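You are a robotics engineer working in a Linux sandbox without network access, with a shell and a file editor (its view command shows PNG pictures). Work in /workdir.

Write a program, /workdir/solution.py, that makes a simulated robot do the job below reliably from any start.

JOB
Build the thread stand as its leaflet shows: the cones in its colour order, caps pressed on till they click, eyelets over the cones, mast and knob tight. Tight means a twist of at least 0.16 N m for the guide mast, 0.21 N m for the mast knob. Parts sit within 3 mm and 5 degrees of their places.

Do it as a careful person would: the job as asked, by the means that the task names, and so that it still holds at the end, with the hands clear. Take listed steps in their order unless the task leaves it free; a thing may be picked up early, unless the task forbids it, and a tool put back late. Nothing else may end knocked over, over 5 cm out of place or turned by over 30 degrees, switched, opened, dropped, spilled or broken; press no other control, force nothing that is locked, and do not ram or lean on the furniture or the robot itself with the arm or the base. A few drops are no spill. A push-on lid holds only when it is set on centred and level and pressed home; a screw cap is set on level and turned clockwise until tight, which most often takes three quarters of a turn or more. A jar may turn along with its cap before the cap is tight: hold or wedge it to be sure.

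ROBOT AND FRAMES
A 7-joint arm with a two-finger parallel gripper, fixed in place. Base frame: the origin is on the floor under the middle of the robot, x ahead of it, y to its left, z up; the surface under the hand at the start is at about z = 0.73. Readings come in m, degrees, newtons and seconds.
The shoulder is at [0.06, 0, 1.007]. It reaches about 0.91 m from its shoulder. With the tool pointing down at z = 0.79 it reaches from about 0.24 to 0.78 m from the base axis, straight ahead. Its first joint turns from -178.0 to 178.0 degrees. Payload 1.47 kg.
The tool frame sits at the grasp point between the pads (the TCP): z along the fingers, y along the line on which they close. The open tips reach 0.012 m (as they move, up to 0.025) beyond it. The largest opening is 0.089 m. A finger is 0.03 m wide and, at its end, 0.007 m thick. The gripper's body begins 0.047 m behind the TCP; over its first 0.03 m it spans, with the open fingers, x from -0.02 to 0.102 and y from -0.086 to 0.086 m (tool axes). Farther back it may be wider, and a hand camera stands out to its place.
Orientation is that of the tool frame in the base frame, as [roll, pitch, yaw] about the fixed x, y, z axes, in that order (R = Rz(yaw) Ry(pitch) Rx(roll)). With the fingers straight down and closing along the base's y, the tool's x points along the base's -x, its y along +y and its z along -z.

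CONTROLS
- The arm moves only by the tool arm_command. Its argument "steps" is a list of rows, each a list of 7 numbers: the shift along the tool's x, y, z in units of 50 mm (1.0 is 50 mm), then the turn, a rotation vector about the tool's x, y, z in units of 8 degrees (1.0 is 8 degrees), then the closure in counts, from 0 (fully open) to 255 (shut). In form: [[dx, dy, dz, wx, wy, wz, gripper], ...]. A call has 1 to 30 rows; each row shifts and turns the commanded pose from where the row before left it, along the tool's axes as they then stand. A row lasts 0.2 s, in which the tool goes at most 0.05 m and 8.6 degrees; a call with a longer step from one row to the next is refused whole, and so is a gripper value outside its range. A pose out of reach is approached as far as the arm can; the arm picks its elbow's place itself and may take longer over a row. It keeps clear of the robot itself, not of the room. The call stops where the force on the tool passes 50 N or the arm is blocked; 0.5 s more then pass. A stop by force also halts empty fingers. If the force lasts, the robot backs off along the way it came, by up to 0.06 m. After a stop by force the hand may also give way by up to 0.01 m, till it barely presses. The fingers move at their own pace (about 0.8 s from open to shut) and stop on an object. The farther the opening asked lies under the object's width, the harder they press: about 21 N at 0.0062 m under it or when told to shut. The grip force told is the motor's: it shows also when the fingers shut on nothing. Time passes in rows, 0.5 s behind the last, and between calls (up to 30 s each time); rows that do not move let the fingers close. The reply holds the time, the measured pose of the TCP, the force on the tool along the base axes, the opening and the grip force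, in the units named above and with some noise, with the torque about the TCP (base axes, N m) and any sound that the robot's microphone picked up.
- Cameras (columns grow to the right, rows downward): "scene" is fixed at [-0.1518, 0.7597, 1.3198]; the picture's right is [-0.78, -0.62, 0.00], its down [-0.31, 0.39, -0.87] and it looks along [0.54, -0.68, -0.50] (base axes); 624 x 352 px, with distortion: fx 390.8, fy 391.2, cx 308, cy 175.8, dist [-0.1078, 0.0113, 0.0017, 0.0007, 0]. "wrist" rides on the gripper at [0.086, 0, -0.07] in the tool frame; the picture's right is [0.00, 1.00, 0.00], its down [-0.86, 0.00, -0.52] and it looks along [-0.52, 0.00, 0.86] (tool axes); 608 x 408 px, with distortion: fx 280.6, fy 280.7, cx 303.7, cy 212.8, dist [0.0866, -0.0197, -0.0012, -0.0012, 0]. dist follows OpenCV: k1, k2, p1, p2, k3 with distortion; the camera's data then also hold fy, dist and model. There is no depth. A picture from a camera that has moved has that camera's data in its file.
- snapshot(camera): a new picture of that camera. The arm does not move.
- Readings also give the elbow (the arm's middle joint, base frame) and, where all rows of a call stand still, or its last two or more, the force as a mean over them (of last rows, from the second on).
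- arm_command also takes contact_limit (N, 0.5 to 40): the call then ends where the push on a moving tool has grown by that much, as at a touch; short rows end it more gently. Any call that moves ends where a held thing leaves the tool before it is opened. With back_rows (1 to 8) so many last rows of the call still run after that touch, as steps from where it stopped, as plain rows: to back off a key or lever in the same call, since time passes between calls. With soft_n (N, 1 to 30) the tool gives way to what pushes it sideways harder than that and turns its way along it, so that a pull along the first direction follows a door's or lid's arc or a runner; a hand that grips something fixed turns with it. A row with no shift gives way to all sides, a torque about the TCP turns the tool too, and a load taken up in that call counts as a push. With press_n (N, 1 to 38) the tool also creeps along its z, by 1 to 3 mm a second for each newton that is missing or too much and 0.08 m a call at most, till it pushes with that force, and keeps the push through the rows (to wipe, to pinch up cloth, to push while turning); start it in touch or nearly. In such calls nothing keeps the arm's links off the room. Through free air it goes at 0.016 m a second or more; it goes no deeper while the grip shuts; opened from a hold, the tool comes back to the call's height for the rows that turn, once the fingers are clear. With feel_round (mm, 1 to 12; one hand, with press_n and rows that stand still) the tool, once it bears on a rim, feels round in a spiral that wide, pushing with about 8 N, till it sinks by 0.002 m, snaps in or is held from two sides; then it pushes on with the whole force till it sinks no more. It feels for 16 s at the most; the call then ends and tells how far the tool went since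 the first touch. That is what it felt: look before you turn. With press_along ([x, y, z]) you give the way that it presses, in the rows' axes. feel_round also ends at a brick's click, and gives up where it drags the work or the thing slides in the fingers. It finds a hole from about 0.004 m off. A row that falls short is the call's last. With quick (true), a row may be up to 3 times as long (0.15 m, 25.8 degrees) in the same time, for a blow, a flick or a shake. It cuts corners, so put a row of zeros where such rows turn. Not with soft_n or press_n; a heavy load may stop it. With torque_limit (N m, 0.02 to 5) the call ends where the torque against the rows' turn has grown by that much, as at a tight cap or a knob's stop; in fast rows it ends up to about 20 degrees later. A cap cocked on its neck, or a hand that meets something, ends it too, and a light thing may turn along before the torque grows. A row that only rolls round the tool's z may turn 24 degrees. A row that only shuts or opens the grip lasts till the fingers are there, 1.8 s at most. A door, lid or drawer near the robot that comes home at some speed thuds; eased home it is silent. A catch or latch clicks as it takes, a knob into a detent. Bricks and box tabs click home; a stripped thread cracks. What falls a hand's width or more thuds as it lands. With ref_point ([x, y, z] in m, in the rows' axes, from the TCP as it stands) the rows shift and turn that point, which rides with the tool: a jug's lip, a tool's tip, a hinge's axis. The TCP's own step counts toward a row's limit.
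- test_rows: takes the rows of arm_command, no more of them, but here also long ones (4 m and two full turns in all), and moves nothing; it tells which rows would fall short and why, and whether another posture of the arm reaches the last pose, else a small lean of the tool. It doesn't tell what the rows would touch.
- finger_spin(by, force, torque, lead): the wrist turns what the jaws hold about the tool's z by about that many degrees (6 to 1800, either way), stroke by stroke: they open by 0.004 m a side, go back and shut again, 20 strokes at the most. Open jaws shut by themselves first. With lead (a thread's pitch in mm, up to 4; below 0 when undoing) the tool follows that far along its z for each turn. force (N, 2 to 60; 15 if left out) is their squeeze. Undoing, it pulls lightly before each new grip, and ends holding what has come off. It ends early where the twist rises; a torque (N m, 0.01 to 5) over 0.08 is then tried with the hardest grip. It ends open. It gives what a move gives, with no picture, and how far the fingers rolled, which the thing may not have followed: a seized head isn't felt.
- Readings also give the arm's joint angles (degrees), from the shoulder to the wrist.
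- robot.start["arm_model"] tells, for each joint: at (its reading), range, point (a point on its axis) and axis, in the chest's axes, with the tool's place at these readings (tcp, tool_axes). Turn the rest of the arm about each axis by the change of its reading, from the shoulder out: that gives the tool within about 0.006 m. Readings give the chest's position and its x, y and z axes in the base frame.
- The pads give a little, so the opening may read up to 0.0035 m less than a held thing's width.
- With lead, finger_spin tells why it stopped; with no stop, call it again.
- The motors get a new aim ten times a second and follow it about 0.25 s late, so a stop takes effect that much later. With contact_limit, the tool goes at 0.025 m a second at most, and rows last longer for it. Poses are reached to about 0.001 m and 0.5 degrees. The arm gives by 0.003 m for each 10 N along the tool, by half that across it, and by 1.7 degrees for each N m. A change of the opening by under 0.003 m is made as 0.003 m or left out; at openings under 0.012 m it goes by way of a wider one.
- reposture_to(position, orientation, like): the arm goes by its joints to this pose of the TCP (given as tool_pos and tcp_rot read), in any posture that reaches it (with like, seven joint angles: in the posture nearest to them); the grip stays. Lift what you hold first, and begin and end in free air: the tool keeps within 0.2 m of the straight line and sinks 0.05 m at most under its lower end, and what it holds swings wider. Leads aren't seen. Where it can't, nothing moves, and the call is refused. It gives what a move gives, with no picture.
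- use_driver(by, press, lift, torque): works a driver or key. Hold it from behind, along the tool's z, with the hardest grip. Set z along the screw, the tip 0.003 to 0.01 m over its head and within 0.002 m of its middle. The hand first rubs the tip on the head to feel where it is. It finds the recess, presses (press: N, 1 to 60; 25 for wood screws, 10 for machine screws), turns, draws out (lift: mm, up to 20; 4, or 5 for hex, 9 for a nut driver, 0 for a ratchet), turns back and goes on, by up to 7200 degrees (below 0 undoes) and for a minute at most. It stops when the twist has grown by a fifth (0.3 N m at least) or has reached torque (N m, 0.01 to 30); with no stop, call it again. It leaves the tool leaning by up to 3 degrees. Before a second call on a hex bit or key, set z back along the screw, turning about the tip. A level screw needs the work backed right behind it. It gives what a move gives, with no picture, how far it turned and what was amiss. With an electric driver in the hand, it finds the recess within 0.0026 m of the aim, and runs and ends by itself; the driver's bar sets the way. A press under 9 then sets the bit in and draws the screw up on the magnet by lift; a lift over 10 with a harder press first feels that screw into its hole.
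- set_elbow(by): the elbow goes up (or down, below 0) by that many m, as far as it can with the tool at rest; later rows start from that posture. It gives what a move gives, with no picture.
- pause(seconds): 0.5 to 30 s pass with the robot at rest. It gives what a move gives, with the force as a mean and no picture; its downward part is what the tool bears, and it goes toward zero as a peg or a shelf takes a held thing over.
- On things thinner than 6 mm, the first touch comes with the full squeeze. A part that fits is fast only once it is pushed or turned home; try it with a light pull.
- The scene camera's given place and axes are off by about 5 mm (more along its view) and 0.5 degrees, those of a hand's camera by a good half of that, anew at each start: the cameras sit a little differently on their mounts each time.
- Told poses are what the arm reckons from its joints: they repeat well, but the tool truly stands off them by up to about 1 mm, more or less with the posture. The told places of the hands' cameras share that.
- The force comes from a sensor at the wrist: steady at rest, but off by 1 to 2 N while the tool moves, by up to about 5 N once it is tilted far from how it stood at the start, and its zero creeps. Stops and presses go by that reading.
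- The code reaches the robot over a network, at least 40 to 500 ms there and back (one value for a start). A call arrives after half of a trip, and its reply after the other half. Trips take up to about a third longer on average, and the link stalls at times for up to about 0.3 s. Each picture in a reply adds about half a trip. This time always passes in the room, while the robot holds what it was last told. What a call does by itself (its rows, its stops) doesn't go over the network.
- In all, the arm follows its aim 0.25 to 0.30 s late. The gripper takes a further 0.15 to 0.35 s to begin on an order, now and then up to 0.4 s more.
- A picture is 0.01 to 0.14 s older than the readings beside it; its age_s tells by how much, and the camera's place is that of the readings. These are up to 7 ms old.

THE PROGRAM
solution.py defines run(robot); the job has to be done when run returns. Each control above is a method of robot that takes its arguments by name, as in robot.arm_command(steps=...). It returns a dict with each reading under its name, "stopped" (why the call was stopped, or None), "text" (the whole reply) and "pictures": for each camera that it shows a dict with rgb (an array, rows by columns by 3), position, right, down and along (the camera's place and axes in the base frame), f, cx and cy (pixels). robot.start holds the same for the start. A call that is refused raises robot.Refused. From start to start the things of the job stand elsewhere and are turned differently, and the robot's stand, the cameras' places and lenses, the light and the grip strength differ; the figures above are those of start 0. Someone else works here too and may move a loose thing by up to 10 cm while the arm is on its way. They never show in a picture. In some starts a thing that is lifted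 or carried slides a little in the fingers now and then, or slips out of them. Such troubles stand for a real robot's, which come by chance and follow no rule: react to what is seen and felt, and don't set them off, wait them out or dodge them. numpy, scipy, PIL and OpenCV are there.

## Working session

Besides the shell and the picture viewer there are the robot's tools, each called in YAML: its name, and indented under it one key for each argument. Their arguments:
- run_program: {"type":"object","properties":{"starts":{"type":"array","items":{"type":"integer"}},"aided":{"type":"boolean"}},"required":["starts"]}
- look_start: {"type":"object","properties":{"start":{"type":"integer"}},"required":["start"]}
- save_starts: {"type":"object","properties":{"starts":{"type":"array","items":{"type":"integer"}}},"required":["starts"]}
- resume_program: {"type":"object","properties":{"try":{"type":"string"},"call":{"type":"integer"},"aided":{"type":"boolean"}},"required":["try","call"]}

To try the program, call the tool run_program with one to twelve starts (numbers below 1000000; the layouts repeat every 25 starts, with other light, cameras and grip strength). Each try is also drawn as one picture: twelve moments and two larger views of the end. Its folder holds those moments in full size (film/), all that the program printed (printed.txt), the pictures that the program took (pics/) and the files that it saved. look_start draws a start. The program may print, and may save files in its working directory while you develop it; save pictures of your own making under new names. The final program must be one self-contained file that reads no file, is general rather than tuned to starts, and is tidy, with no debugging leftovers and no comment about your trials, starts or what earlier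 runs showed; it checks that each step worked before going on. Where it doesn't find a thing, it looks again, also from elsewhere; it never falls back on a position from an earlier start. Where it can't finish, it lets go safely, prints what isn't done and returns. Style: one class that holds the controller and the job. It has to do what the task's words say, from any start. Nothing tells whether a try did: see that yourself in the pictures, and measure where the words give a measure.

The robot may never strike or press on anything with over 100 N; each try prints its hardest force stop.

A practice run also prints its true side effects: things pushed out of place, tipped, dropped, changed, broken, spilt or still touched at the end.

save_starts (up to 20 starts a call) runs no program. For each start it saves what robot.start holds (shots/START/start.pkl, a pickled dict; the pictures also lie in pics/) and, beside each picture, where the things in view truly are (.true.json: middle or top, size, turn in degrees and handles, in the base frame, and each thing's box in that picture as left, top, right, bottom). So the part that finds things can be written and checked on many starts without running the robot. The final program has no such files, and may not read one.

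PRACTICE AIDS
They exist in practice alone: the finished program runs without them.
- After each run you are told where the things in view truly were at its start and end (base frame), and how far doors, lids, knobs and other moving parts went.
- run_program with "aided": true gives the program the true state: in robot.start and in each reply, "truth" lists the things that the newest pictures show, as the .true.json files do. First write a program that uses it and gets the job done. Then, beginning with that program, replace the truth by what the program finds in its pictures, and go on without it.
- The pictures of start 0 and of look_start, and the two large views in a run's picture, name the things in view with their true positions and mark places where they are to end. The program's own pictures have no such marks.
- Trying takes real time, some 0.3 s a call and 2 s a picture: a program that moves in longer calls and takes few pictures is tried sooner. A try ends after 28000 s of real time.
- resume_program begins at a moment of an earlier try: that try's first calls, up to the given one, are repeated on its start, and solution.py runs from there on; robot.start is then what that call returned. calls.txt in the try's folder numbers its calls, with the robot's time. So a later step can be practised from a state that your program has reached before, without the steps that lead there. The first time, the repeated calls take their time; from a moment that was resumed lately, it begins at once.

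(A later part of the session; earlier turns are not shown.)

```bash
cd /workdir; cat src/b_vision.py
```

```text
# ---------------------------------------------------------------- the hand

def fingertip(opening):
    """How far the fingers reach beyond the TCP."""
    return float(np.interp(opening, [28, 54, 70, 89], [23.5, 21.5, 17.5, 11.5]))


def finger_boxes(opening):
    tip, y = fingertip(opening), opening / 2
    knee = [np.interp(opening, [0, 28, 55, 89], v) for v in ([52, 65, 76, 88], [-40, -48, -55, -71])]
    boxes = [((-15, y, tip - 41), (15, y + 7, tip)), ((-10, y + 7, tip - 41), (10, y + 14, tip - 9)),
             ((-15, y, tip - 60), (15, y + 17, tip - 41))]
    for a, b in np.linspace((y + 17, tip - 43), knee, 5)[1:]:
        boxes.append(((-7, a - 12, b - 14), (7, a, b + 2)))
    return [(np.multiply(low, (1, side, 1)), np.multiply(high, (1, side, 1)))
            for low, high in boxes for side in (-1, 1)]


HAND_BODY = np.vstack([box_points(*box) for box in (
    ((-25, -53, -70), (25, 53, -47), 8), ((-31, -53, -110), (31, 53, -70), 10), ((-38, -53, -170), (40, 53, -110), 12),
    ((74, -14, -101), (109, 14, -66), 8), ((36, -6, -125), (76, 6, -100), 10), ((-59, -20, -123), (-34, 20, -83), 10),
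    ((-50, -50, -220), (50, 50, -170), 16), ((-70, -70, -310), (70, 70, -220), 22))])


def hand_points(opening):
    return np.vstack([HAND_BODY] + [box_points(low, high, 8) for low, high in finger_boxes(opening)])


# ---------------------------------------------------------------- pictures

def make_view(picture, tool, opening, mount):
    """A picture without its distortion, with the camera's pose and the pixels that the fingers leave free."""
    f, centre = picture['f'], np.array([picture['cx'], picture['cy']])
    lens = np.array([[f, 0, centre[0]], [0, picture.get('fy', f), centre[1]], [0, 0, 1]])
    ideal = np.array([[f, 0, centre[0]], [0, f, centre[1]], [0, 0, 1]])
    size = picture['rgb'].shape[1::-1]
    maps = cv2.initUndistortRectifyMap(lens, np.array(picture.get('dist', np.zeros(5)), float), None, ideal, size,
                                       cv2.CV_32FC1)
    rgb = cv2.remap(picture['rgb'].astype(np.float32), *maps, cv2.INTER_CUBIC, borderMode=cv2.BORDER_REPLICATE)
    logs = np.log(rgb[::4, ::4].reshape(-1, 3).clip(0) + 10)
    tints = logs - logs.mean(1, keepdims=True)
    greys = tints[(np.abs(tints).max(1) < 0.11) & (logs.mean(1) > 4.3)]
    if len(greys) > 300:
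        rgb = (rgb + 10) * np.exp(-np.median(greys, 0)) - 10
    axes = Rotation.from_matrix(np.array([picture['right'], picture['down'], picture['along']]).T).as_matrix()
    view = Record(rgb=rgb.clip(0, 255), f=f, centre=centre, told=(np.array(picture['position']) * 1000, axes),
                  tool=tool, layers={})
    remount(view, mount)
    view.free = ((maps[0] > 1) & (maps[0] < size[0] - 2) & (maps[1] > 1) & (maps[1] < size[1] - 2)).astype(np.uint8)
    for low, high in finger_boxes(opening):
        corners = project(view, placed(tool, box_points(low, high, 1000)))
        cv2.fillConvexPoly(view.free, cv2.convexHull(corners.astype(np.int32)), 0)
    view.free = cv2.erode(view.free, np.ones((5, 5), np.uint8), borderValue=0)
    return view


def remount(view, mount):
    view.eye, view.axes = compose(view.told, mount)


def covered(views, parts):
    """The views without the pixels that these parts cover."""
    copies = [Record(**{**vars(view), 'free': view.free.copy()}) for view in views]
    for view in copies:
        for part in parts:
            for points in np.array_split(placed(part.pose, part.shape.sparse), 12 if part.kind == 'guide' else 1):
                if ((points - view.eye) @ view.axes[:, 2]).min() > 20:
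                    cv2.fillConvexPoly(view.free, cv2.convexHull(project(view, points).astype(np.int32)), 0)
    return copies


def project(view, points):
    q = (points - view.eye) @ view.axes
    return q[..., :2] / np.maximum(q[..., 2:], 1.0) * view.f + view.centre


def on_level(view, pixels, z):
    """Where the rays through these pixels meet the height z."""
    rays = np.c_[(pixels - view.centre) / view.f, np.ones(len(pixels))] @ view.axes.T
    return view.eye + rays * ((z - view.eye[2]) / np.minimum(rays[:, 2:], -1e-3))


def sample(image, pixels, how=cv2.INTER_LINEAR):
    flat = np.clip(pixels, -9, 4000).astype(np.float32).reshape(-1, 2)
    rows = np.resize(flat, (len(flat) // 256 + 1, 256, 2))
    values = cv2.remap(image, rows, None, how).reshape(-1, *image.shape[2:])
    return values[:len(flat)].reshape(pixels.shape[:-1] + image.shape[2:])


def likeness(logs, paint):
    """How much log colours look like a paint; it falls by 1 or more at a clear edge of such a part."""
    if paint in ('white', 'steel'):
        return logs.min(-1) / 0.25
    rg, gb = logs[..., 0] - logs[..., 1], logs[..., 1] - logs[..., 2]
    if paint == 'grey':
        return -np.hypot(rg, gb) / 0.2
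    a, b, least = HUES[paint]
    return np.clip((a * rg + b * gb - 1.5 * np.abs(b * rg - a * gb) - least) / 0.13, 0, 5)


def layer(view, paint):
    """The picture's log colours and its likeness to a paint, as four channels."""
    if paint not in view.layers:
        logs = np.log(cv2.GaussianBlur(view.rgb, (0, 0), 0.6) + 10)
        view.layers = {paint: np.dstack([logs, likeness(logs, paint)]).astype(np.float32)}
    return view.layers[paint]


def contour(shape, positions, rotations, eye):
    """The edges of a shape in many poses as seen from eye: points, outward normals across the line of
    sight, the length that each stands for (0 where hidden) and their kinds."""
    eye = np.einsum('nji,nj->ni', rotations, eye - positions)[:, None]
    marks = shape.marks
    sight = unit(eye - marks[:, :3])
    across = np.cross(marks[:, 3:6], sight)
    points = np.broadcast_to(marks[:, :3], sight.shape)
    normals = unit(across) * np.sign(np.sum(across * marks[:, 6:9], -1, keepdims=True))
    facing = np.sum(sight * marks[:, 9:12], -1)
    lengths = marks[:, 12] * np.linalg.norm(across, axis=-1) * np.clip(facing * 5 - 0.5, 0, 1)
    kinds = marks[:, 13]
    if shape.profile:
        z, r, angle, sort, length, r0, z0, r1, z1 = shape.samples.T
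        reach, rise = np.hypot(eye[..., 0], eye[..., 1]) + 1e-6, eye[..., 2] - z
        graze = (r - rise * z1 / np.maximum(r1, 1e-6)) / reach
        angle = np.where(sort == WALL, angle * np.arccos(np.clip(graze, -1, 1)), angle)
        out, side = reach * np.cos(angle) - r, reach * np.sin(angle)
        below, above = r0 * out + z0 * rise > 0, r1 * out + z1 * rise > 0
        seen = np.choose(sort.astype(int), [below != above, np.abs(graze) < 1, below & above])
        nearest = -r * out / (out ** 2 + side ** 2 + 1e-6)
        rise = np.where(np.abs(rise) < 1e-6, 1e-6, rise)
        for t, radius in [((level - z) / rise, radius) for level, radius in shape.profile] + \
                [(nearest, np.interp(z + nearest * rise, *np.transpose(shape.profile), 0.2, 0.2))]:
            seen &= ((r + t * out) ** 2 + (t * side) ** 2 > (radius - 0.2) ** 2) | ((sort == CREASE) & (t < 1e-3))
        flat = np.hypot(out, rise)
        sign = np.copysign(1 / flat, rise * (r0 + r1) - out * (z0 + z1))
        shown = np.where(sort == WALL, np.abs(side), flat) / np.hypot(flat, side)
        angle = angle + np.arctan2(eye[..., 1], eye[..., 0])
        cos, sin = np.cos(angle), np.sin(angle)
        points = np.hstack([points, np.stack([r * cos, r * sin, z + 0 * cos], -1)])
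        normals = np.hstack([normals, np.stack([rise * cos, rise * sin, -out], -1) * sign[..., None]])
        lengths = np.hstack([lengths, length * shown * seen])
        kinds = np.r_[kinds, np.full(len(z), ANY if shape.paint == 'steel' else PAINT)]
    back = rotations.transpose(0, 2, 1)
    return points @ back + positions[:, None], normals @ back, lengths, kinds.astype(int)


def contrast(inner, outer, kinds):
    """How well the step between two samples of a layer fits each kind of edge, from -1 to 1."""
    step = inner - outer
    change = np.linalg.norm(step[..., :3], axis=-1) / 0.25
    ways = [step[..., 3], -step[..., 3], -step[..., :3].mean(-1) / 0.4, change, 1.5 - change / 1.5]
    return np.clip(np.choose(kinds, ways), -1, 1)


def match(shape, positions, rotations, views, gap=0.0):
    """For each pose, how much edge the pictures bear out (less what they lack), and how much is in view."""
    support, total = np.zeros(len(positions)), np.zeros(len(positions))
    for view in views:
        rows = np.nonzero(np.abs(project(view, positions + rotations @ shape.middle) - view.centre).max(1) <
                          view.centre[0] + (100 if shape.profile else 1e9))[0]
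        for part in np.array_split(rows, len(rows) // 2000 + 1) if len(rows) else ():
            points, normals, lengths, kinds = contour(shape, positions[part], rotations[part], view.eye)
            pose, mark = np.nonzero(lengths)
            points, normals = points[pose, mark], normals[pose, mark]
            shift = normals * np.maximum((points - view.eye) @ view.axes[:, 2:] * 1.5 / view.f, max(gap, shape.fuzz))
            inner, outer = project(view, points - shift), project(view, points + shift)
            weight = lengths[pose, mark] * sample(view.free, outer, cv2.INTER_NEAREST)
            image = layer(view, shape.paint)
            fit = contrast(sample(image, inner), sample(image, outer), kinds[mark])
            shown = np.bincount(pose, weight, len(part))
            support[part] += np.maximum(np.bincount(pose, weight * (fit - 0.35), len(part)), -0.1 * shown)
            total[part] += shown
    return support, total


def quality(shape, pose, views):
    """The share of a part's edges that the two most telling pictures show; about 0.9 at its true pose."""
    scores = sorted((match(shape, pose[0][None], pose[1][None], [view]) for view in views), key=lambda s: -s[0][0])
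    support, total = np.sum([score for score in scores if score[1][0] > 20][:2] or [[[0], [0]]], 0)[:, 0]
    return float(support / total + 0.35) if total else 0.0


def sharpness(shape, pose, views, masked=True):
    """How much of the outline lies within a pixel of an edge."""
    edges = [measure_edges(shape, pose, view, 2, masked)[2:] for view in views]
    offsets, weights = (np.concatenate(column) for column in zip(*edges))
    return float(np.sum(weights / (1 + offsets ** 2)) / (np.sum(weights) + 3))


def climb(shape, pose, views, spread, frame=np.eye(3), rounds=6, count=160):
    """Random search round a pose. The spread gives shifts and turns about the axes of frame."""
    random = np.random.default_rng(0)
    middles, rotations = placed(pose, shape.middle)[None], pose[1][None]
    for k in range(rounds):
        steps = random.normal(size=(count, 6)) * spread * 0.62 ** k
        steps[0] = 0
        parents = np.arange(count) % len(middles)
        middles = middles[parents] + steps[:, :3] @ frame.T
        rotations = turned(steps[:, 3:] @ frame.T) @ rotations[parents]
        support, _ = match(shape, middles - rotations @ shape.middle, rotations, views, 2.5 * 0.7 ** k)
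        best = np.argsort(-support)[:5]
        middles, rotations = middles[best], rotations[best]
    return middles[0] - rotations[0] @ shape.middle, rotations[0]


def measure_edges(shape, pose, view, reach, masked):
    """Finds each edge to a fraction of a pixel: points, normals (pixels per mm), offsets (pixels), weights."""
    points, normals, lengths, kinds = contour(shape, pose[0][None], pose[1][None], view.eye)
    pixels = project(view, points[0])
    keep = (lengths[0] > 0) & (kinds != PLAIN) & (np.abs(pixels - view.centre) < view.centre - 8).all(1)
    if masked:
        keep &= sample(view.free, pixels, cv2.INTER_NEAREST) > 0
    points, normals, lengths, kinds, pixels = points[0, keep], normals[0, keep], lengths[0, keep], kinds[keep], pixels[keep]
    if not keep.any():
        return points, normals, lengths, lengths
    scale = view.f / ((points - view.eye) @ view.axes[:, 2])
    tangents = unit(np.cross(normals, points - view.eye))
    offsets = np.arange(-reach - 0.75, reach + 0.76, 0.25)
    steps = (offsets[:, None, None, None] * normals + np.array([-1.0, 0, 1])[:, None, None] * tangents) / scale[:, None]
    colours = sample(view.rgb, project(view, points + steps), cv2.INTER_CUBIC).mean(1).clip(0)
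    logs = np.log(colours + 10)
    tones = np.dstack([logs, likeness(logs, shape.paint)])
    slope = np.linalg.norm(colours[4:] - colours[:-4], axis=-1)
    offsets = offsets[2:-2]
    merit = slope * (0.3 + 0.7 * (contrast(tones[:-4], tones[4:], kinds) > 0)) / (1 + (offsets[:, None] / reach) ** 2)
    peaks = (slope[1:-1] >= slope[2:]) & (slope[1:-1] > slope[:-2])
    k, n = (merit[1:-1] * peaks).argmax(0) + 1, np.arange(len(points))
    a, b, c = slope[k - 1, n], slope[k, n], slope[k + 1, n]
    found = offsets[k] + 0.125 * np.clip((a - c) / np.minimum(a - 2 * b + c, -1e-6), -2, 2)
    weights = peaks[k - 1, n] * np.clip(b / 15, 0, 1) ** 2 * np.clip(lengths * scale / 4, 0, 1)
    return points, normals * scale[:, None], found, weights


def refine(shape, pose, views, slack, frame=np.eye(3), prior=None, mount=None, masked=True, reaches=(3, 2, 1.5, 1.5)):
    """Least-squares fit of a pose to the edges in the pictures. The slack tells how far it may lie off the
    prior, in shifts and turns about the axes of frame. Given the camera's mount, it fits that as well."""
    prior = prior or pose
    slack = np.r_[slack, 0.15, [4.0] * 3 + [0.5] * 3 if mount else [1e-4] * 6]
    swell = 0.0
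    for reach in reaches:
        middle, rows, misses, weights = placed(pose, shape.middle), [], [], []
        for view in views:
            points, normals, found, weight = measure_edges(shape, pose, view, reach, masked)
            rows.append(np.c_[normals @ frame, np.radians(np.cross(points - middle, normals) @ frame),
                              np.ones(len(points)), -normals @ view.axes,
                              -np.radians(np.cross(points - view.eye, normals) @ view.axes)])
            misses.append(found - swell)
            weights.append(weight)
        rows, misses, weights = np.vstack(rows), np.concatenate(misses), np.concatenate(weights)
        off = np.r_[(middle - placed(prior, shape.middle)) @ frame,
                    rotation_vector(pose[1] @ prior[1].T) @ frame, swell,
                    np.r_[mount[0], rotation_vector(mount[1])] if mount else np.zeros(6)]
        step = np.zeros(13)
        for width in (reach, reach / 2, reach / 3, reach / 4):
            trust = rows.T * weights / (1 + ((misses - rows @ step) / width) ** 2) / 0.7 ** 2
            step = np.linalg.solve(trust @ rows + np.diag(slack ** -2), trust @ misses - off / slack ** 2)
        rotation = turned(frame @ step[3:6]) @ pose[1]
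        pose = middle + frame @ step[:3] - rotation @ shape.middle, rotation
        swell += step[6]
        if mount:
            mount = compose(mount, (step[7:10], turned(step[10:])))
            for view in views:
                remount(view, mount)
    return (pose, mount) if mount else pose


def dark_dots(view, z, diameter):
    """Pixels of the round dark spots of this size at the height z."""
    logs = np.log(cv2.GaussianBlur(view.rgb.mean(2), (0, 0), 0.8) + 10)
    around = cv2.morphologyEx(logs, cv2.MORPH_CLOSE, np.ones((41, 41), np.uint8))
    count, labels, stats, pixels = cv2.connectedComponentsWithStats(((around - logs > 0.6) * view.free).astype(np.uint8))
    dots = []
    for k in range(1, count):
        if stats[k, 4] > 8:
            left, top, width, height = stats[k, :4]
            outline = on_level(view, np.argwhere(labels[top:top + height, left:left + width] == k)[:, ::-1] + [left, top], z)
            sizes = 4 * np.sqrt(np.linalg.eigvalsh(np.cov(outline[:, :2].T)).clip(0))
            if np.all(np.abs(sizes / diameter - 1) < 0.35):
                dots.append(pixels[k])
    return np.reshape(dots, (-1, 2))


def straight_lines(view, z):
    """The long straight edges in a picture, as pairs of points at the height z."""
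    lines = cv2.createLineSegmentDetector().detect(view.rgb.mean(2).astype(np.uint8))[0]
    if lines is None:
        return np.zeros((0, 2, 3))
    lines = lines.reshape(-1, 2, 2)
    lines = lines[sample(view.free, lines.mean(1), cv2.INTER_NEAREST) > 0]
    ends = on_level(view, lines.reshape(-1, 2), z).reshape(-1, 2, 3)
    return ends[np.abs(np.linalg.norm(ends[:, 1] - ends[:, 0], axis=1) - 110) < 80]


# ---------------------------------------------------------------- height maps

MAP_CELL = 2.0
MAP_CORNER = np.array([-400.0, -1000.0])
MAP_SIZE = (760, 1000)


def cells(points):
    index = np.rint((points[..., :2] - MAP_CORNER) / MAP_CELL).astype(int)
    return index[..., 0].clip(0, MAP_SIZE[0] - 1), index[..., 1].clip(0, MAP_SIZE[1] - 1)


def raised(heights, *clouds):
    """A copy of a height map with these points added."""
    heights = heights.copy()
    for points in clouds:
        np.maximum.at(heights, cells(points), points[:, 2].astype(np.float32))
    return heights


def widened(heights, reach):
    size = 2 * int(round(reach / MAP_CELL)) + 1
    return cv2.dilate(heights, cv2.getStructuringElement(cv2.MORPH_ELLIPSE, (size, size)))


def lift_needed(positions, rotations, points, heights, margins):
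    """How much each pose has to rise for these points to clear a height map."""
    world = positions[:, None] + points @ rotations.transpose(0, 2, 1)
    return (heights[cells(world)] + margins - world[..., 2]).max(1).clip(0)


def facing(axes):
    """Rotations that take z to each of these axes by the shortest way."""
    across = np.cross(UP, axes) + [1e-9, 0, 0]
    return turned(across / np.linalg.norm(across, axis=-1, keepdims=True) * angle_between(UP, axes)[..., None])


def level_axes(angles):
    return np.c_[np.cos(np.radians(angles)), np.sin(np.radians(angles)), 0 * np.asarray(angles)]


def lay_down(shape, spots, axes, ground):
    """Poses of a long part that lies over these spots along these level axes, leaning as the ground has it."""
    along = np.linspace(-0.5, 0.5, 13) * shape.length
    z, r = np.array(shape.profile).T
    under = ground[cells(spots[:, None] + along[:, None] * axes[:, None])] + np.interp(along + shape.length / 2, z, r)
    slopes = np.tan(np.radians(np.arange(-24, 25, 3)))
    heights = (under[:, None] - slopes[:, None] * along).max(2) + 1e-3 * np.abs(slopes)
    axes = unit(axes + slopes[heights.argmin(1)][:, None] * UP)
    return np.c_[spots[:, :2], heights.min(1)] - axes * shape.length / 2, facing(axes)


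def resting_axes(kind, step):
    """The directions of the axis of a part that lies on its side on level ground."""
    slope = {'seat': -0.72, **dict.fromkeys(COLOURS, -0.096)}.get(kind, 0.0)
    return unit(level_axes(np.arange(0, 360, step)) + UP * slope)


def every(middles, rotations, shape):
    """Each of these rotations with the part's middle at each of these places."""
    middles, rotations = np.repeat(middles, len(rotations), 0), np.tile(rotations, (len(middles), 1, 1))
    return middles - rotations @ shape.middle, rotations


def depth_below_middle(shape, rotation):
    return -float(((shape.sparse - shape.middle) @ rotation[2]).min())


def guesses(kind, views, spots, ground):
    """Families of poses in which a part could be resting on these spots, by what the pictures show."""
    shape = SHAPES[kind]
    masks = []
    for view in views:
        tone = layer(view, shape.paint)[..., 3]
        if shape.paint == 'white':
            pixels = project(view, spots)
            shown = sample(tone, pixels)[sample(view.free, pixels, cv2.INTER_NEAREST) > 0]
            tone = tone - (np.median(shown) if len(shown) else 0.0)
        mask = ((tone > 0.6) * view.free).astype(np.uint8)
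        if kind == 'guide':
            mask[:] = 0
            for pixel in dark_dots(view, np.median(spots[:, 2]) + 32, 12.6):
                cv2.circle(mask, np.rint(pixel).astype(int).tolist(), 3, 1, -1)
        masks.append(cv2.dilate(mask, np.ones((17, 17) if kind in COLOURS else (3, 3), np.uint8)))

    def shown(points):
        votes = sum(sample(mask, project(view, points), cv2.INTER_NEAREST).astype(int) for mask, view in zip(masks, views))
        return points[votes >= (2 if len(views) > 2 else 1)]

    if shape.paint == 'steel':
        return [every(spots + shape.middle, np.eye(3)[None], shape)]
    if kind == 'guide':
        tops = np.vstack([shown(spots + UP * lift) for lift in (20, 32)])
        return [every(tops - shape.middle, turned(np.arange(0, 360, 4)[:, None] * UP), shape)]
    standing = shown(spots + shape.middle)
    sides = facing(resting_axes(kind, 15 if kind in COLOURS else 30))
    lying = shown(spots + UP * depth_below_middle(shape, sides[0]))[::3 if shape.radius > 20 else 1]
    sideways = every(lying, sides, shape)
    if kind in COLOURS:
        sideways = lay_down(shape, np.repeat(lying, len(sides), 0), unit(sideways[1][:, :, 2] * [1, 1, 0]), ground)
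    return [every(standing, np.eye(3)[None], shape), every(standing, facing(-UP[None]), shape), sideways]


def fallen_rods(kind, views, level, ground, allowed):
    """Poses of a steel part that lies along one of the straight edges in the pictures."""
    ends = np.vstack([straight_lines(view, level) for view in views])
    ends = ends[allowed(ends.mean(1))]
    along = unit(ends[:, 1] - ends[:, 0])
    steps = np.stack(np.meshgrid(np.arange(-60, 61, 12), np.arange(-12, 13, 4)), -1).reshape(-1, 2)
    middles = (ends.mean(1)[:, None] + steps @ np.stack([along, np.cross(UP, along)], 1)).reshape(-1, 3)
    return [lay_down(SHAPES[kind], middles, np.repeat(along, len(steps), 0) * way, ground)
            for way in ((1, -1) if kind == 'mast' else (1,))]


def overlap(shape, pose, other_shape, other_pose):
    """Whether a part would run into another one."""
    core = placed(pose, np.linspace(0.1, 0.9, 3 + int(shape.length / 8))[:, None] * UP * shape.length)
    other = np.vstack([other_shape.sparse, np.linspace(0, 1, 20)[:, None] * UP * other_shape.length])
    return np.linalg.norm(placed(inverse(other_pose), core)[:, None] - other, axis=-1).min() < 6.5


def search(shape, views, families, wanted, taken, earlier=()):
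    """The best matches among the guessed poses that leave room for the parts taken and for each other.
    What the earlier pictures show as well belongs to the surroundings."""
    found, doubt = [], 6 * shape.radius + shape.length
    for positions, rotations in families:
        support, total = match(shape, positions, rotations, views, 2.5)
        support /= total + doubt
        order = np.argsort(-support)[:3000]
        if earlier:
            before, seen = match(shape, positions[order], rotations[order], earlier, 2.5)
            support[order] -= (before / (seen + 20) + 0.1).clip(0)
            order = order[np.argsort(-support[order])]
        tried = []
        for k in order[support[order] > 0][:600]:
            pose = positions[k], rotations[k]
            if len(tried) >= 2 * wanted + 3:
                break
            if any(np.linalg.norm(placed(pose, shape.middle) - middle) < 10 + shape.radius / 2 and
                   np.sum(pose[1] * rotation) > 2.4 for middle, rotation in tried):
                continue
            if not any(overlap(shape, pose, *other) for other in taken):
                tried.append((placed(pose, shape.middle), pose[1]))
                swing = min(15.0, 300 / np.ptp(shape.sparse, axis=0).max())
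                lean = swing * (0.5 if abs(pose[1][2, 2]) < 0.9 or shape.length < 30 else 0.0)
                pose = climb(shape, pose, views, [3, 3, 1.5, lean, lean, swing], rounds=5, count=100)
                grade = quality(shape, pose, views)
                if grade > 0.5 and (not earlier or quality(shape, pose, earlier) < grade - 0.2):
                    merit, shown = match(shape, pose[0][None], pose[1][None], views)
                    found.append((merit[0] / (shown[0] + doubt), pose))
    poses = []
    for _, pose in sorted(found, key=lambda item: -item[0]):
        if len(poses) < wanted and not any(overlap(shape, pose, shape, other) for other in poses):
            poses.append(pose)
    return poses


def settle(kind, pose, views, floor):
    """The exact pose of a part from close pictures. It rests flat unless leaning fits them clearly better."""
    shape = SHAPES[kind]
    swing = min(14.0, 300 / np.ptp(shape.sparse, axis=0).max())
    free = refine(shape, climb(shape, pose, views, [1.5, 1.5, 1.5, swing, swing, swing]), views, [3, 3, 3] + [swing] * 3)
    options, flats = np.vstack([UP, -UP, resting_axes(kind, 1)]), []
    for start in (pose, free):
        axis = start[1][:, 2]
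        rest = options[np.argmax(options @ axis)]
        rotation = turned(unit(np.cross(axis, rest)) * angle_between(axis, rest)) @ start[1]
        middle = placed(start, shape.middle)
        middle[2] = floor[cells(middle)] + depth_below_middle(shape, rotation)
        flat = climb(shape, (middle - rotation @ shape.middle, rotation), views, [2, 2, 0, 0, 0, swing / 2], count=80)
        flats.append(refine(shape, flat, views, [3, 3, 0.3, 0.05, 0.05, swing]))
    flat = max(flats, key=lambda flat: sharpness(shape, flat, views))
    lead = sharpness(shape, free, views) - sharpness(shape, flat, views)
    return free if lead > (0.03 if np.ptp(floor[cells(placed(free, shape.sparse))]) > 3 else 0.12) else flat
```

```bash
cd /workdir; cat src/c_arm.py; cat dbg/z_debug.py; cat lg.sh mk.sh
```

```text
# ---------------------------------------------------------------- the arm

def tool_axes(bearing, lean):
    """Orientations in which the camera looks along a bearing and the hand leans the same way."""
    return turned(np.multiply.outer(bearing, UP)) @ turned(np.multiply.outer(lean, [0.0, 1.0, 0.0])) @ TOOL_DOWN


def to_polar(positions, rotations):
    """Tool poses as radius, azimuth, height, the camera's bearing against the azimuth, and the lean (x, y)."""
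    arm = positions - SHOULDER
    swing = facing(-rotations[..., 2])
    bearing = heading(-(np.swapaxes(swing, -1, -2) @ rotations)[..., 0])
    return np.stack([np.hypot(arm[..., 0], arm[..., 1]), heading(arm), arm[..., 2], (bearing - heading(arm)) % 360,
                     *rotation_vector(swing).T[:2]], -1)


def from_polar(rows):
    radius, azimuth, height, wrist, lean_x, lean_y = rows.T
    return (SHOULDER + radius[:, None] * level_axes(azimuth) + height[:, None] * UP,
            turned(np.c_[lean_x, lean_y, 0 * lean_x]) @ tool_axes(azimuth + wrist, 0.0))


def arm_frames(arm, joints):
    """For rows of joint angles: a point on each joint's axis, these axes, and the tool's poses."""
    shift, rotation = np.zeros((len(joints), 3)), np.tile(np.eye(3), (len(joints), 1, 1))
    points, axes = [], []
    for point, axis, change in zip(arm.points, arm.axes, (joints - arm.at).T):
        points.append(shift + rotation @ point)
        axes.append(rotation @ axis)
        rotation = rotation @ turned(change[:, None] * axis)
        shift = points[-1] - rotation @ point
    return np.stack(points, 1), np.stack(axes, 1), (shift + rotation @ arm.tool[0], rotation @ arm.tool[1])


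def solve_arm(arm, positions, rotations):
    """Joint angles for tool poses with the elbow up, the joints' places, and which poses are well within reach."""
    polar = to_polar(positions, rotations)
    joints = np.array([0, 10, 0, 100, 0, 70, 180.0]) + np.outer(polar[:, 1], np.eye(7)[0]) - np.outer(polar[:, 3], np.eye(7)[6])
    for _ in range(16):
        points, axes, (tcp, tool) = arm_frames(arm, joints)
        miss = np.c_[(positions - tcp) / 300, np.radians(rotation_vector(rotations @ tool.transpose(0, 2, 1)))]
        effect = np.concatenate([np.cross(axes, tcp[:, None] - points) / 300, axes], 2)
        effect[:, 2] = 0
        step = effect @ np.linalg.solve(effect.transpose(0, 2, 1) @ effect + 1e-3 * np.eye(6), miss[..., None])
        joints += np.degrees(step[..., 0]).clip(-20, 20)
    within = ((joints > arm.ranges[:, 0] + 6) & (joints < arm.ranges[:, 1] - 6)).all(1)
    return joints, points, within & (np.abs(miss).max(1) < 0.003) & (joints[:, 3] > 38) & (joints[:, 5] > 20)


# ---------------------------------------------------------------- the fixed things

def match_base(views):
    """The base's pose from two of its holes and its outline, or None."""
    z = TABLE_Z + MAT_THICKNESS + BASE_THICKNESS
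    positions, rotations = [], []
    for view in views:
        dots = on_level(view, dark_dots(view, z, 12.2), z)
        for first, second in np.argwhere(np.abs(np.linalg.norm(dots[:, None] - dots, axis=-1) - 76) < 7):
            rotation = turned(UP * (heading(dots[first] - dots[second]) - 90))
            positions += [dots[first] - rotation @ hole for hole in HOLES[:3]]
            rotations += [rotation] * 3
    if not positions:
        return None
    positions, rotations = np.array(positions), np.array(rotations)
    best = np.argmax(match(BASE, positions, rotations, views, 2.5)[0] + match(PLATE, positions, rotations, views, 5)[0])
    pose = climb(BASE, (positions[best], rotations[best]), views, [1.5, 1.5, 4, 0, 0, 1])
    outline, shown = match(PLATE, pose[0][None], pose[1][None], views, 4)
    return pose if quality(BASE, pose, views) > 0.8 and shown[0] > 330 and outline[0] > 0.4 * shown[0] else None


def match_mat(base, views):
    """Points on the mat's top, from the four edges round the base."""
    centre, distances, reaches = np.array([-55, 0, -BASE_THICKNESS]), np.arange(100, 520.0), []
    for rotation in spun(base, [0, 90, 180, 270])[1]:
        support, _ = match(MAT_EDGE, placed(base, centre) + distances[:, None] * rotation[:, 0],
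                           np.tile(rotation, (len(distances), 1, 1)), views)
        reaches.append(distances[np.convolve(support, [1, 2, 3, 2, 1], 'same').argmax()])
    return placed(base, box_points(centre - [*reaches[2:], 0], centre + [*reaches[:2], 0], 1.4))


def match_leaflet(base, views):
    grid = np.stack(np.meshgrid(np.arange(80, 240, 8), np.arange(-160, 161, 10), np.arange(-24, 25, 3)), -1).reshape(-1, 3)
    positions = placed(base, np.c_[grid[:, :2], np.full(len(grid), -BASE_THICKNESS - MAT_THICKNESS)])
    rotations = turned(grid[:, 2:] * UP) @ base[1]
    best = match(LEAFLET, positions, rotations, views, 5)[0].argmax()
    return climb(LEAFLET, (positions[best], rotations[best]), views, [5, 5, 0, 0, 0, 2])


def read_colours(leaflet, view):
    """The cones' colours from left to right in the leaflet's picture, or None where it is not plain to see."""
    pixels = project(view, placed(leaflet, LEAFLET_CONES))
    free = sample(view.free, pixels, cv2.INTER_NEAREST) > 0
    sideways = {colour: LEAFLET_CONES[free & (sample(layer(view, colour)[..., 3], pixels) > 1.5), 1] for colour in COLOURS}
    if min(len(ys) for ys in sideways.values()) < 40:
        return None
    order = sorted(COLOURS, key=lambda colour: -np.median(sideways[colour]))
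    return order if np.all(np.abs(np.diff([np.median(sideways[colour]) for colour in order]) + 19) < 7) else None


# ================================================================ DEBUG (not part of the final program)
import pickle as _pk, time as _time, os as _os, builtins as _bi, traceback as _tb, json as _js
np.set_printoptions(precision=1, suppress=True, linewidth=200)
_log = open('log.txt', 'w')
_S = Record(t=0.0, calls=0, depth=0, truth=[], snaps=[], t0=_time.time())
def L(*a):
    _bi.print('%4.0f c%d %s' % (_S.t, _S.calls, ' ' * _S.depth), *a, file=_log, flush=True)
def print(*a):
    L('PRINT', *a); _bi.print(*a)
class _Robot:
    def __init__(s, robot): s.r = robot; s.start = robot.start; s.Refused = robot.Refused; _S.truth = robot.start.get('truth') or []
    def __getattr__(s, name):
        def call(**kw):
            r = getattr(s.r, name)(**kw); _S.calls += 1; _S.t = r.get('t', _S.t)
            if r.get('truth') is not None: _S.truth = r['truth']
            if name == 'snapshot': _S.pic = r['pictures']['wrist']
            else:
                extra = [l[:150] for l in r['text'].split('\n') if l.split(':')[0] not in ('t','tool_pos','tcp_rot','contact_force','torque','opening','grip_force','joint angles','elbow','chest position','chest axes',"joints allow a turn about the tool's z of",'mean force')]
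                if len(kw) > 1 or extra or name != 'arm_command':
                    L('.', name if name != 'arm_command' else '%dr' % len(kw['steps']), np.array(r['tool_pos']) * 1000, 'F', np.array(r['contact_force']), 'Tz', r['torque'][2], 'o%.1f' % (r['opening'] * 1000), *[e.replace('the force on the tool changed by as much as was asked', 'TOUCH').split('; the commanded')[0] for e in extra])
            return r
        return call
B = ThreadStandBuilder
def _true(part, pose):
    mid = placed(pose, part.shape.middle if part.kind != 'guide' else [-27.5, 0, 10])
    T = [t for t in _S.truth if part.kind in t['name'].split()]
    tilt = angle_between(UP, pose[1][:, 2])
    if T:
        t = min(T, key=lambda t: np.linalg.norm(np.array(t['centre']) * 1000 - mid)); e = mid - np.array(t['centre']) * 1000
        if np.abs(e).max() < 40: return '%s err %s tilt %.1f/%s' % (mid, e, tilt, t['tilt'])
    return '%s tilt %.1f' % (mid, tilt)
def _wrap(name, before=None, after=None):
    f = getattr(B, name)
    def g(self, *a, **k):
        if before: before(self, *a, **k)
        _S.depth += 1; c = _time.process_time()
        try: r = f(self, *a, **k)
        finally: _S.depth -= 1
        _S.cpu = _time.process_time() - c
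        if after: after(self, r, *a, **k)
        return r
    setattr(B, name, g)
def _snapped(s, v):
    v.n = len(_S.snaps); cv2.imwrite('p%03d.png' % v.n, _S.pic['rgb'][..., ::-1])
    _S.snaps.append(dict(pic={k: x for k, x in _S.pic.items() if k != 'rgb'}, tool=s.tool, opening=s.opening, mount=s.mount, truth=_S.truth, base=s.base, t=_S.t, call=_S.calls,
                         parts=[(p.kind, compose(s.tool, p.grasp) if p is s.held else p.pose, p is s.held) for p in s.parts]))
    _pk.dump(_S.snaps, open('snaps.pk', 'wb')); L('snap', v.n, s.tool[0], 'wrist %.0f' % s.wrist(), 'J', s.joints.round().astype(int))
def _state(s, kind, place):
    L('=== STEP', kind, place, 'real %.0f cpu %.0f' % (_time.time() - _S.t0, _time.process_time()))
    d = {k: v for k, v in vars(s).items() if k not in ('robot', 'first_views', 'floor', 'ground', 'parts', 'steps', 'explore')}
    d['parts'] = [{k: v for k, v in vars(p).items() if k not in ('shape', 'handling')} for p in s.parts]
    if not _os.path.exists('fixed.pk'):
        for v in s.first_views: v.layers = {}
        _pk.dump(dict(floor=s.floor, ground=s.ground, first_views=s.first_views, colours=_S.colours), open('fixed.pk', 'wb'))
    _pk.dump(d, open('state%04d.pk' % _S.calls, 'wb'))
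_mv = lambda m: np.r_[m[0], rotation_vector(m[1])]
_wrap('snap', after=_snapped)
_wrap('step', before=_state)
_wrap('calibrate', after=lambda s, r, v, z: L('calib mount', _mv(s.mount), 'base', s.base[0], '%.2f' % heading(s.base[1][:, 0]), 'q %.2f' % quality(BASE, s.base, v)))
_wrap('feel_base', after=lambda s, r: L('base z', s.base[0][2]))
_wrap('read_leaflet', after=lambda s, r, v: (L('colours', r), setattr(_S, 'colours', r)))
def _located(s, r, views, *a):
    L('locate cpu %.1f' % _S.cpu)
    for p in s.parts:
        if not p.fitted: L('  ', p.kind, _true(p, p.pose) + ' q%.2f' % quality(p.shape, p.pose, views) if p.pose else 'MISSING')
_wrap('locate', after=_located)
_wrap('recover', before=lambda s, p, c: L('RECOVER', p.kind, c))
_wrap('examine', after=lambda s, r, p, v: L('examine', p.kind, r, [w.n for w in v], _true(p, p.pose), 'q%.2f cpu %.1f' % (quality(p.shape, p.pose, v), _S.cpu)))
_wrap('plan', after=lambda s, r, p, *a: L('plan', p.kind, 'none' if not r else 'cost %.1f pick %s place %s lift %.1f lean %.0f open %d' % (r.cost, to_polar(*r.pick), to_polar(*r.place), r.lift, np.degrees(np.arctan2(r.grasp[1][0, 2], -r.grasp[1][2, 2])), r.opening), 'cpu %.1f' % _S.cpu))
_wrap('take', after=lambda s, r, p, g: r[0] and L('took', p.kind, 'o%.1f' % s.opening, 'grasp', p.grasp[0]))
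def _hold0(s, v): _S.g = s.held.grasp
_wrap('check_hold', before=_hold0, after=lambda s, r, v: L('hold', s.held.kind, 'moved', s.held.grasp[0] - _S.g[0], rotation_vector(s.held.grasp[1] @ _S.g[1].T), _true(s.held, compose(s.tool, s.held.grasp)), 'q%.2f sh%.2f' % (quality(s.held.shape, compose(s.tool, s.held.grasp), [v]), sharpness(s.held.shape, compose(s.tool, s.held.grasp), [v]))))
_wrap('aim', after=lambda s, r, p, g, v: (setattr(_S, 'axis', r), L('aim', r, 'off(tool) %.2f %.2f' % tuple((np.r_[(r - g[0])[:2], 0] @ s.tool[1])[:2]))))
_wrap('is_on', after=lambda s, r, low: L('peck', s.held.kind, 'ON' if r else 'miss', 'off(tool) %.2f %.2f' % tuple((np.r_[(s.foot() - _S.axis)[:2], 0] @ s.tool[1])[:2]), 'over rim %.1f' % (s.foot()[2] - s.base[0][2] - s.held.handling.rim)))
_wrap('press', after=lambda s, r, m: L('pressed', s.clicked, s.tool[0], s.force))
_wrap('sits', after=lambda s, r, p, g, v: L('sits', p.kind, r, _true(p, g), 'q%.2f' % quality(p.shape, g, v)))
def run(robot):
    b = B(_Robot(robot))
    cfg = _js.load(open('/workdir/dbg/cfg.json'))
    if robot.start['t'] > 0:
        src = '/workdir/runs/' + cfg['resume'][_os.getcwd().split('start')[-1].split('_')[0]]
        name = src.split(':'); d = _pk.load(open('%s/state%04d.pk' % (name[0], int(name[1])), 'rb')); fx = _pk.load(open(name[0] + '/fixed.pk', 'rb'))
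        _S.calls = int(name[1]); _S.colours = fx.pop('colours')
        d['parts'] = [Record(shape=SHAPES[p['kind']], handling=HANDLING[p['kind']], **p) for p in d['parts']]
        vars(b).update(d); vars(b).update(fx)
        done = sum(p.fitted for p in b.parts); steps = b.steps(_S.colours)[done:]
        b.explore = lambda: None; b.steps = lambda c: steps
    if cfg.get('steps'):
        full = b.steps; b.steps = lambda c: full(c)[:cfg['steps']]
    try: b.build()
    except Exception: L(_tb.format_exc()); raise
    L('END real %.0f cpu %.0f' % (_time.time() - _S.t0, _time.process_time()))
#!/bin/bash
# usage: lg.sh run pattern [from] [to]
awk -v a=${3:-0} -v b=${4:-99999} '$1+0>=a && $1+0<=b' runs/$1/log.txt | grep -E "$2" | sed -E 's/ +/ /g; s/\[ /[/g; s/ \]/]/g; s/off\(tool\)/off/; s/ cpu [0-9.]+$//' | cut -c1-${W:-170}
#!/bin/sh
cd /workdir
if [ "$1" = final ]; then cat src/*.py > solution.py; else cat src/*.py dbg/z_debug.py > solution.py; fi
python3 -m py_compile solution.py && wc -l solution.py
```

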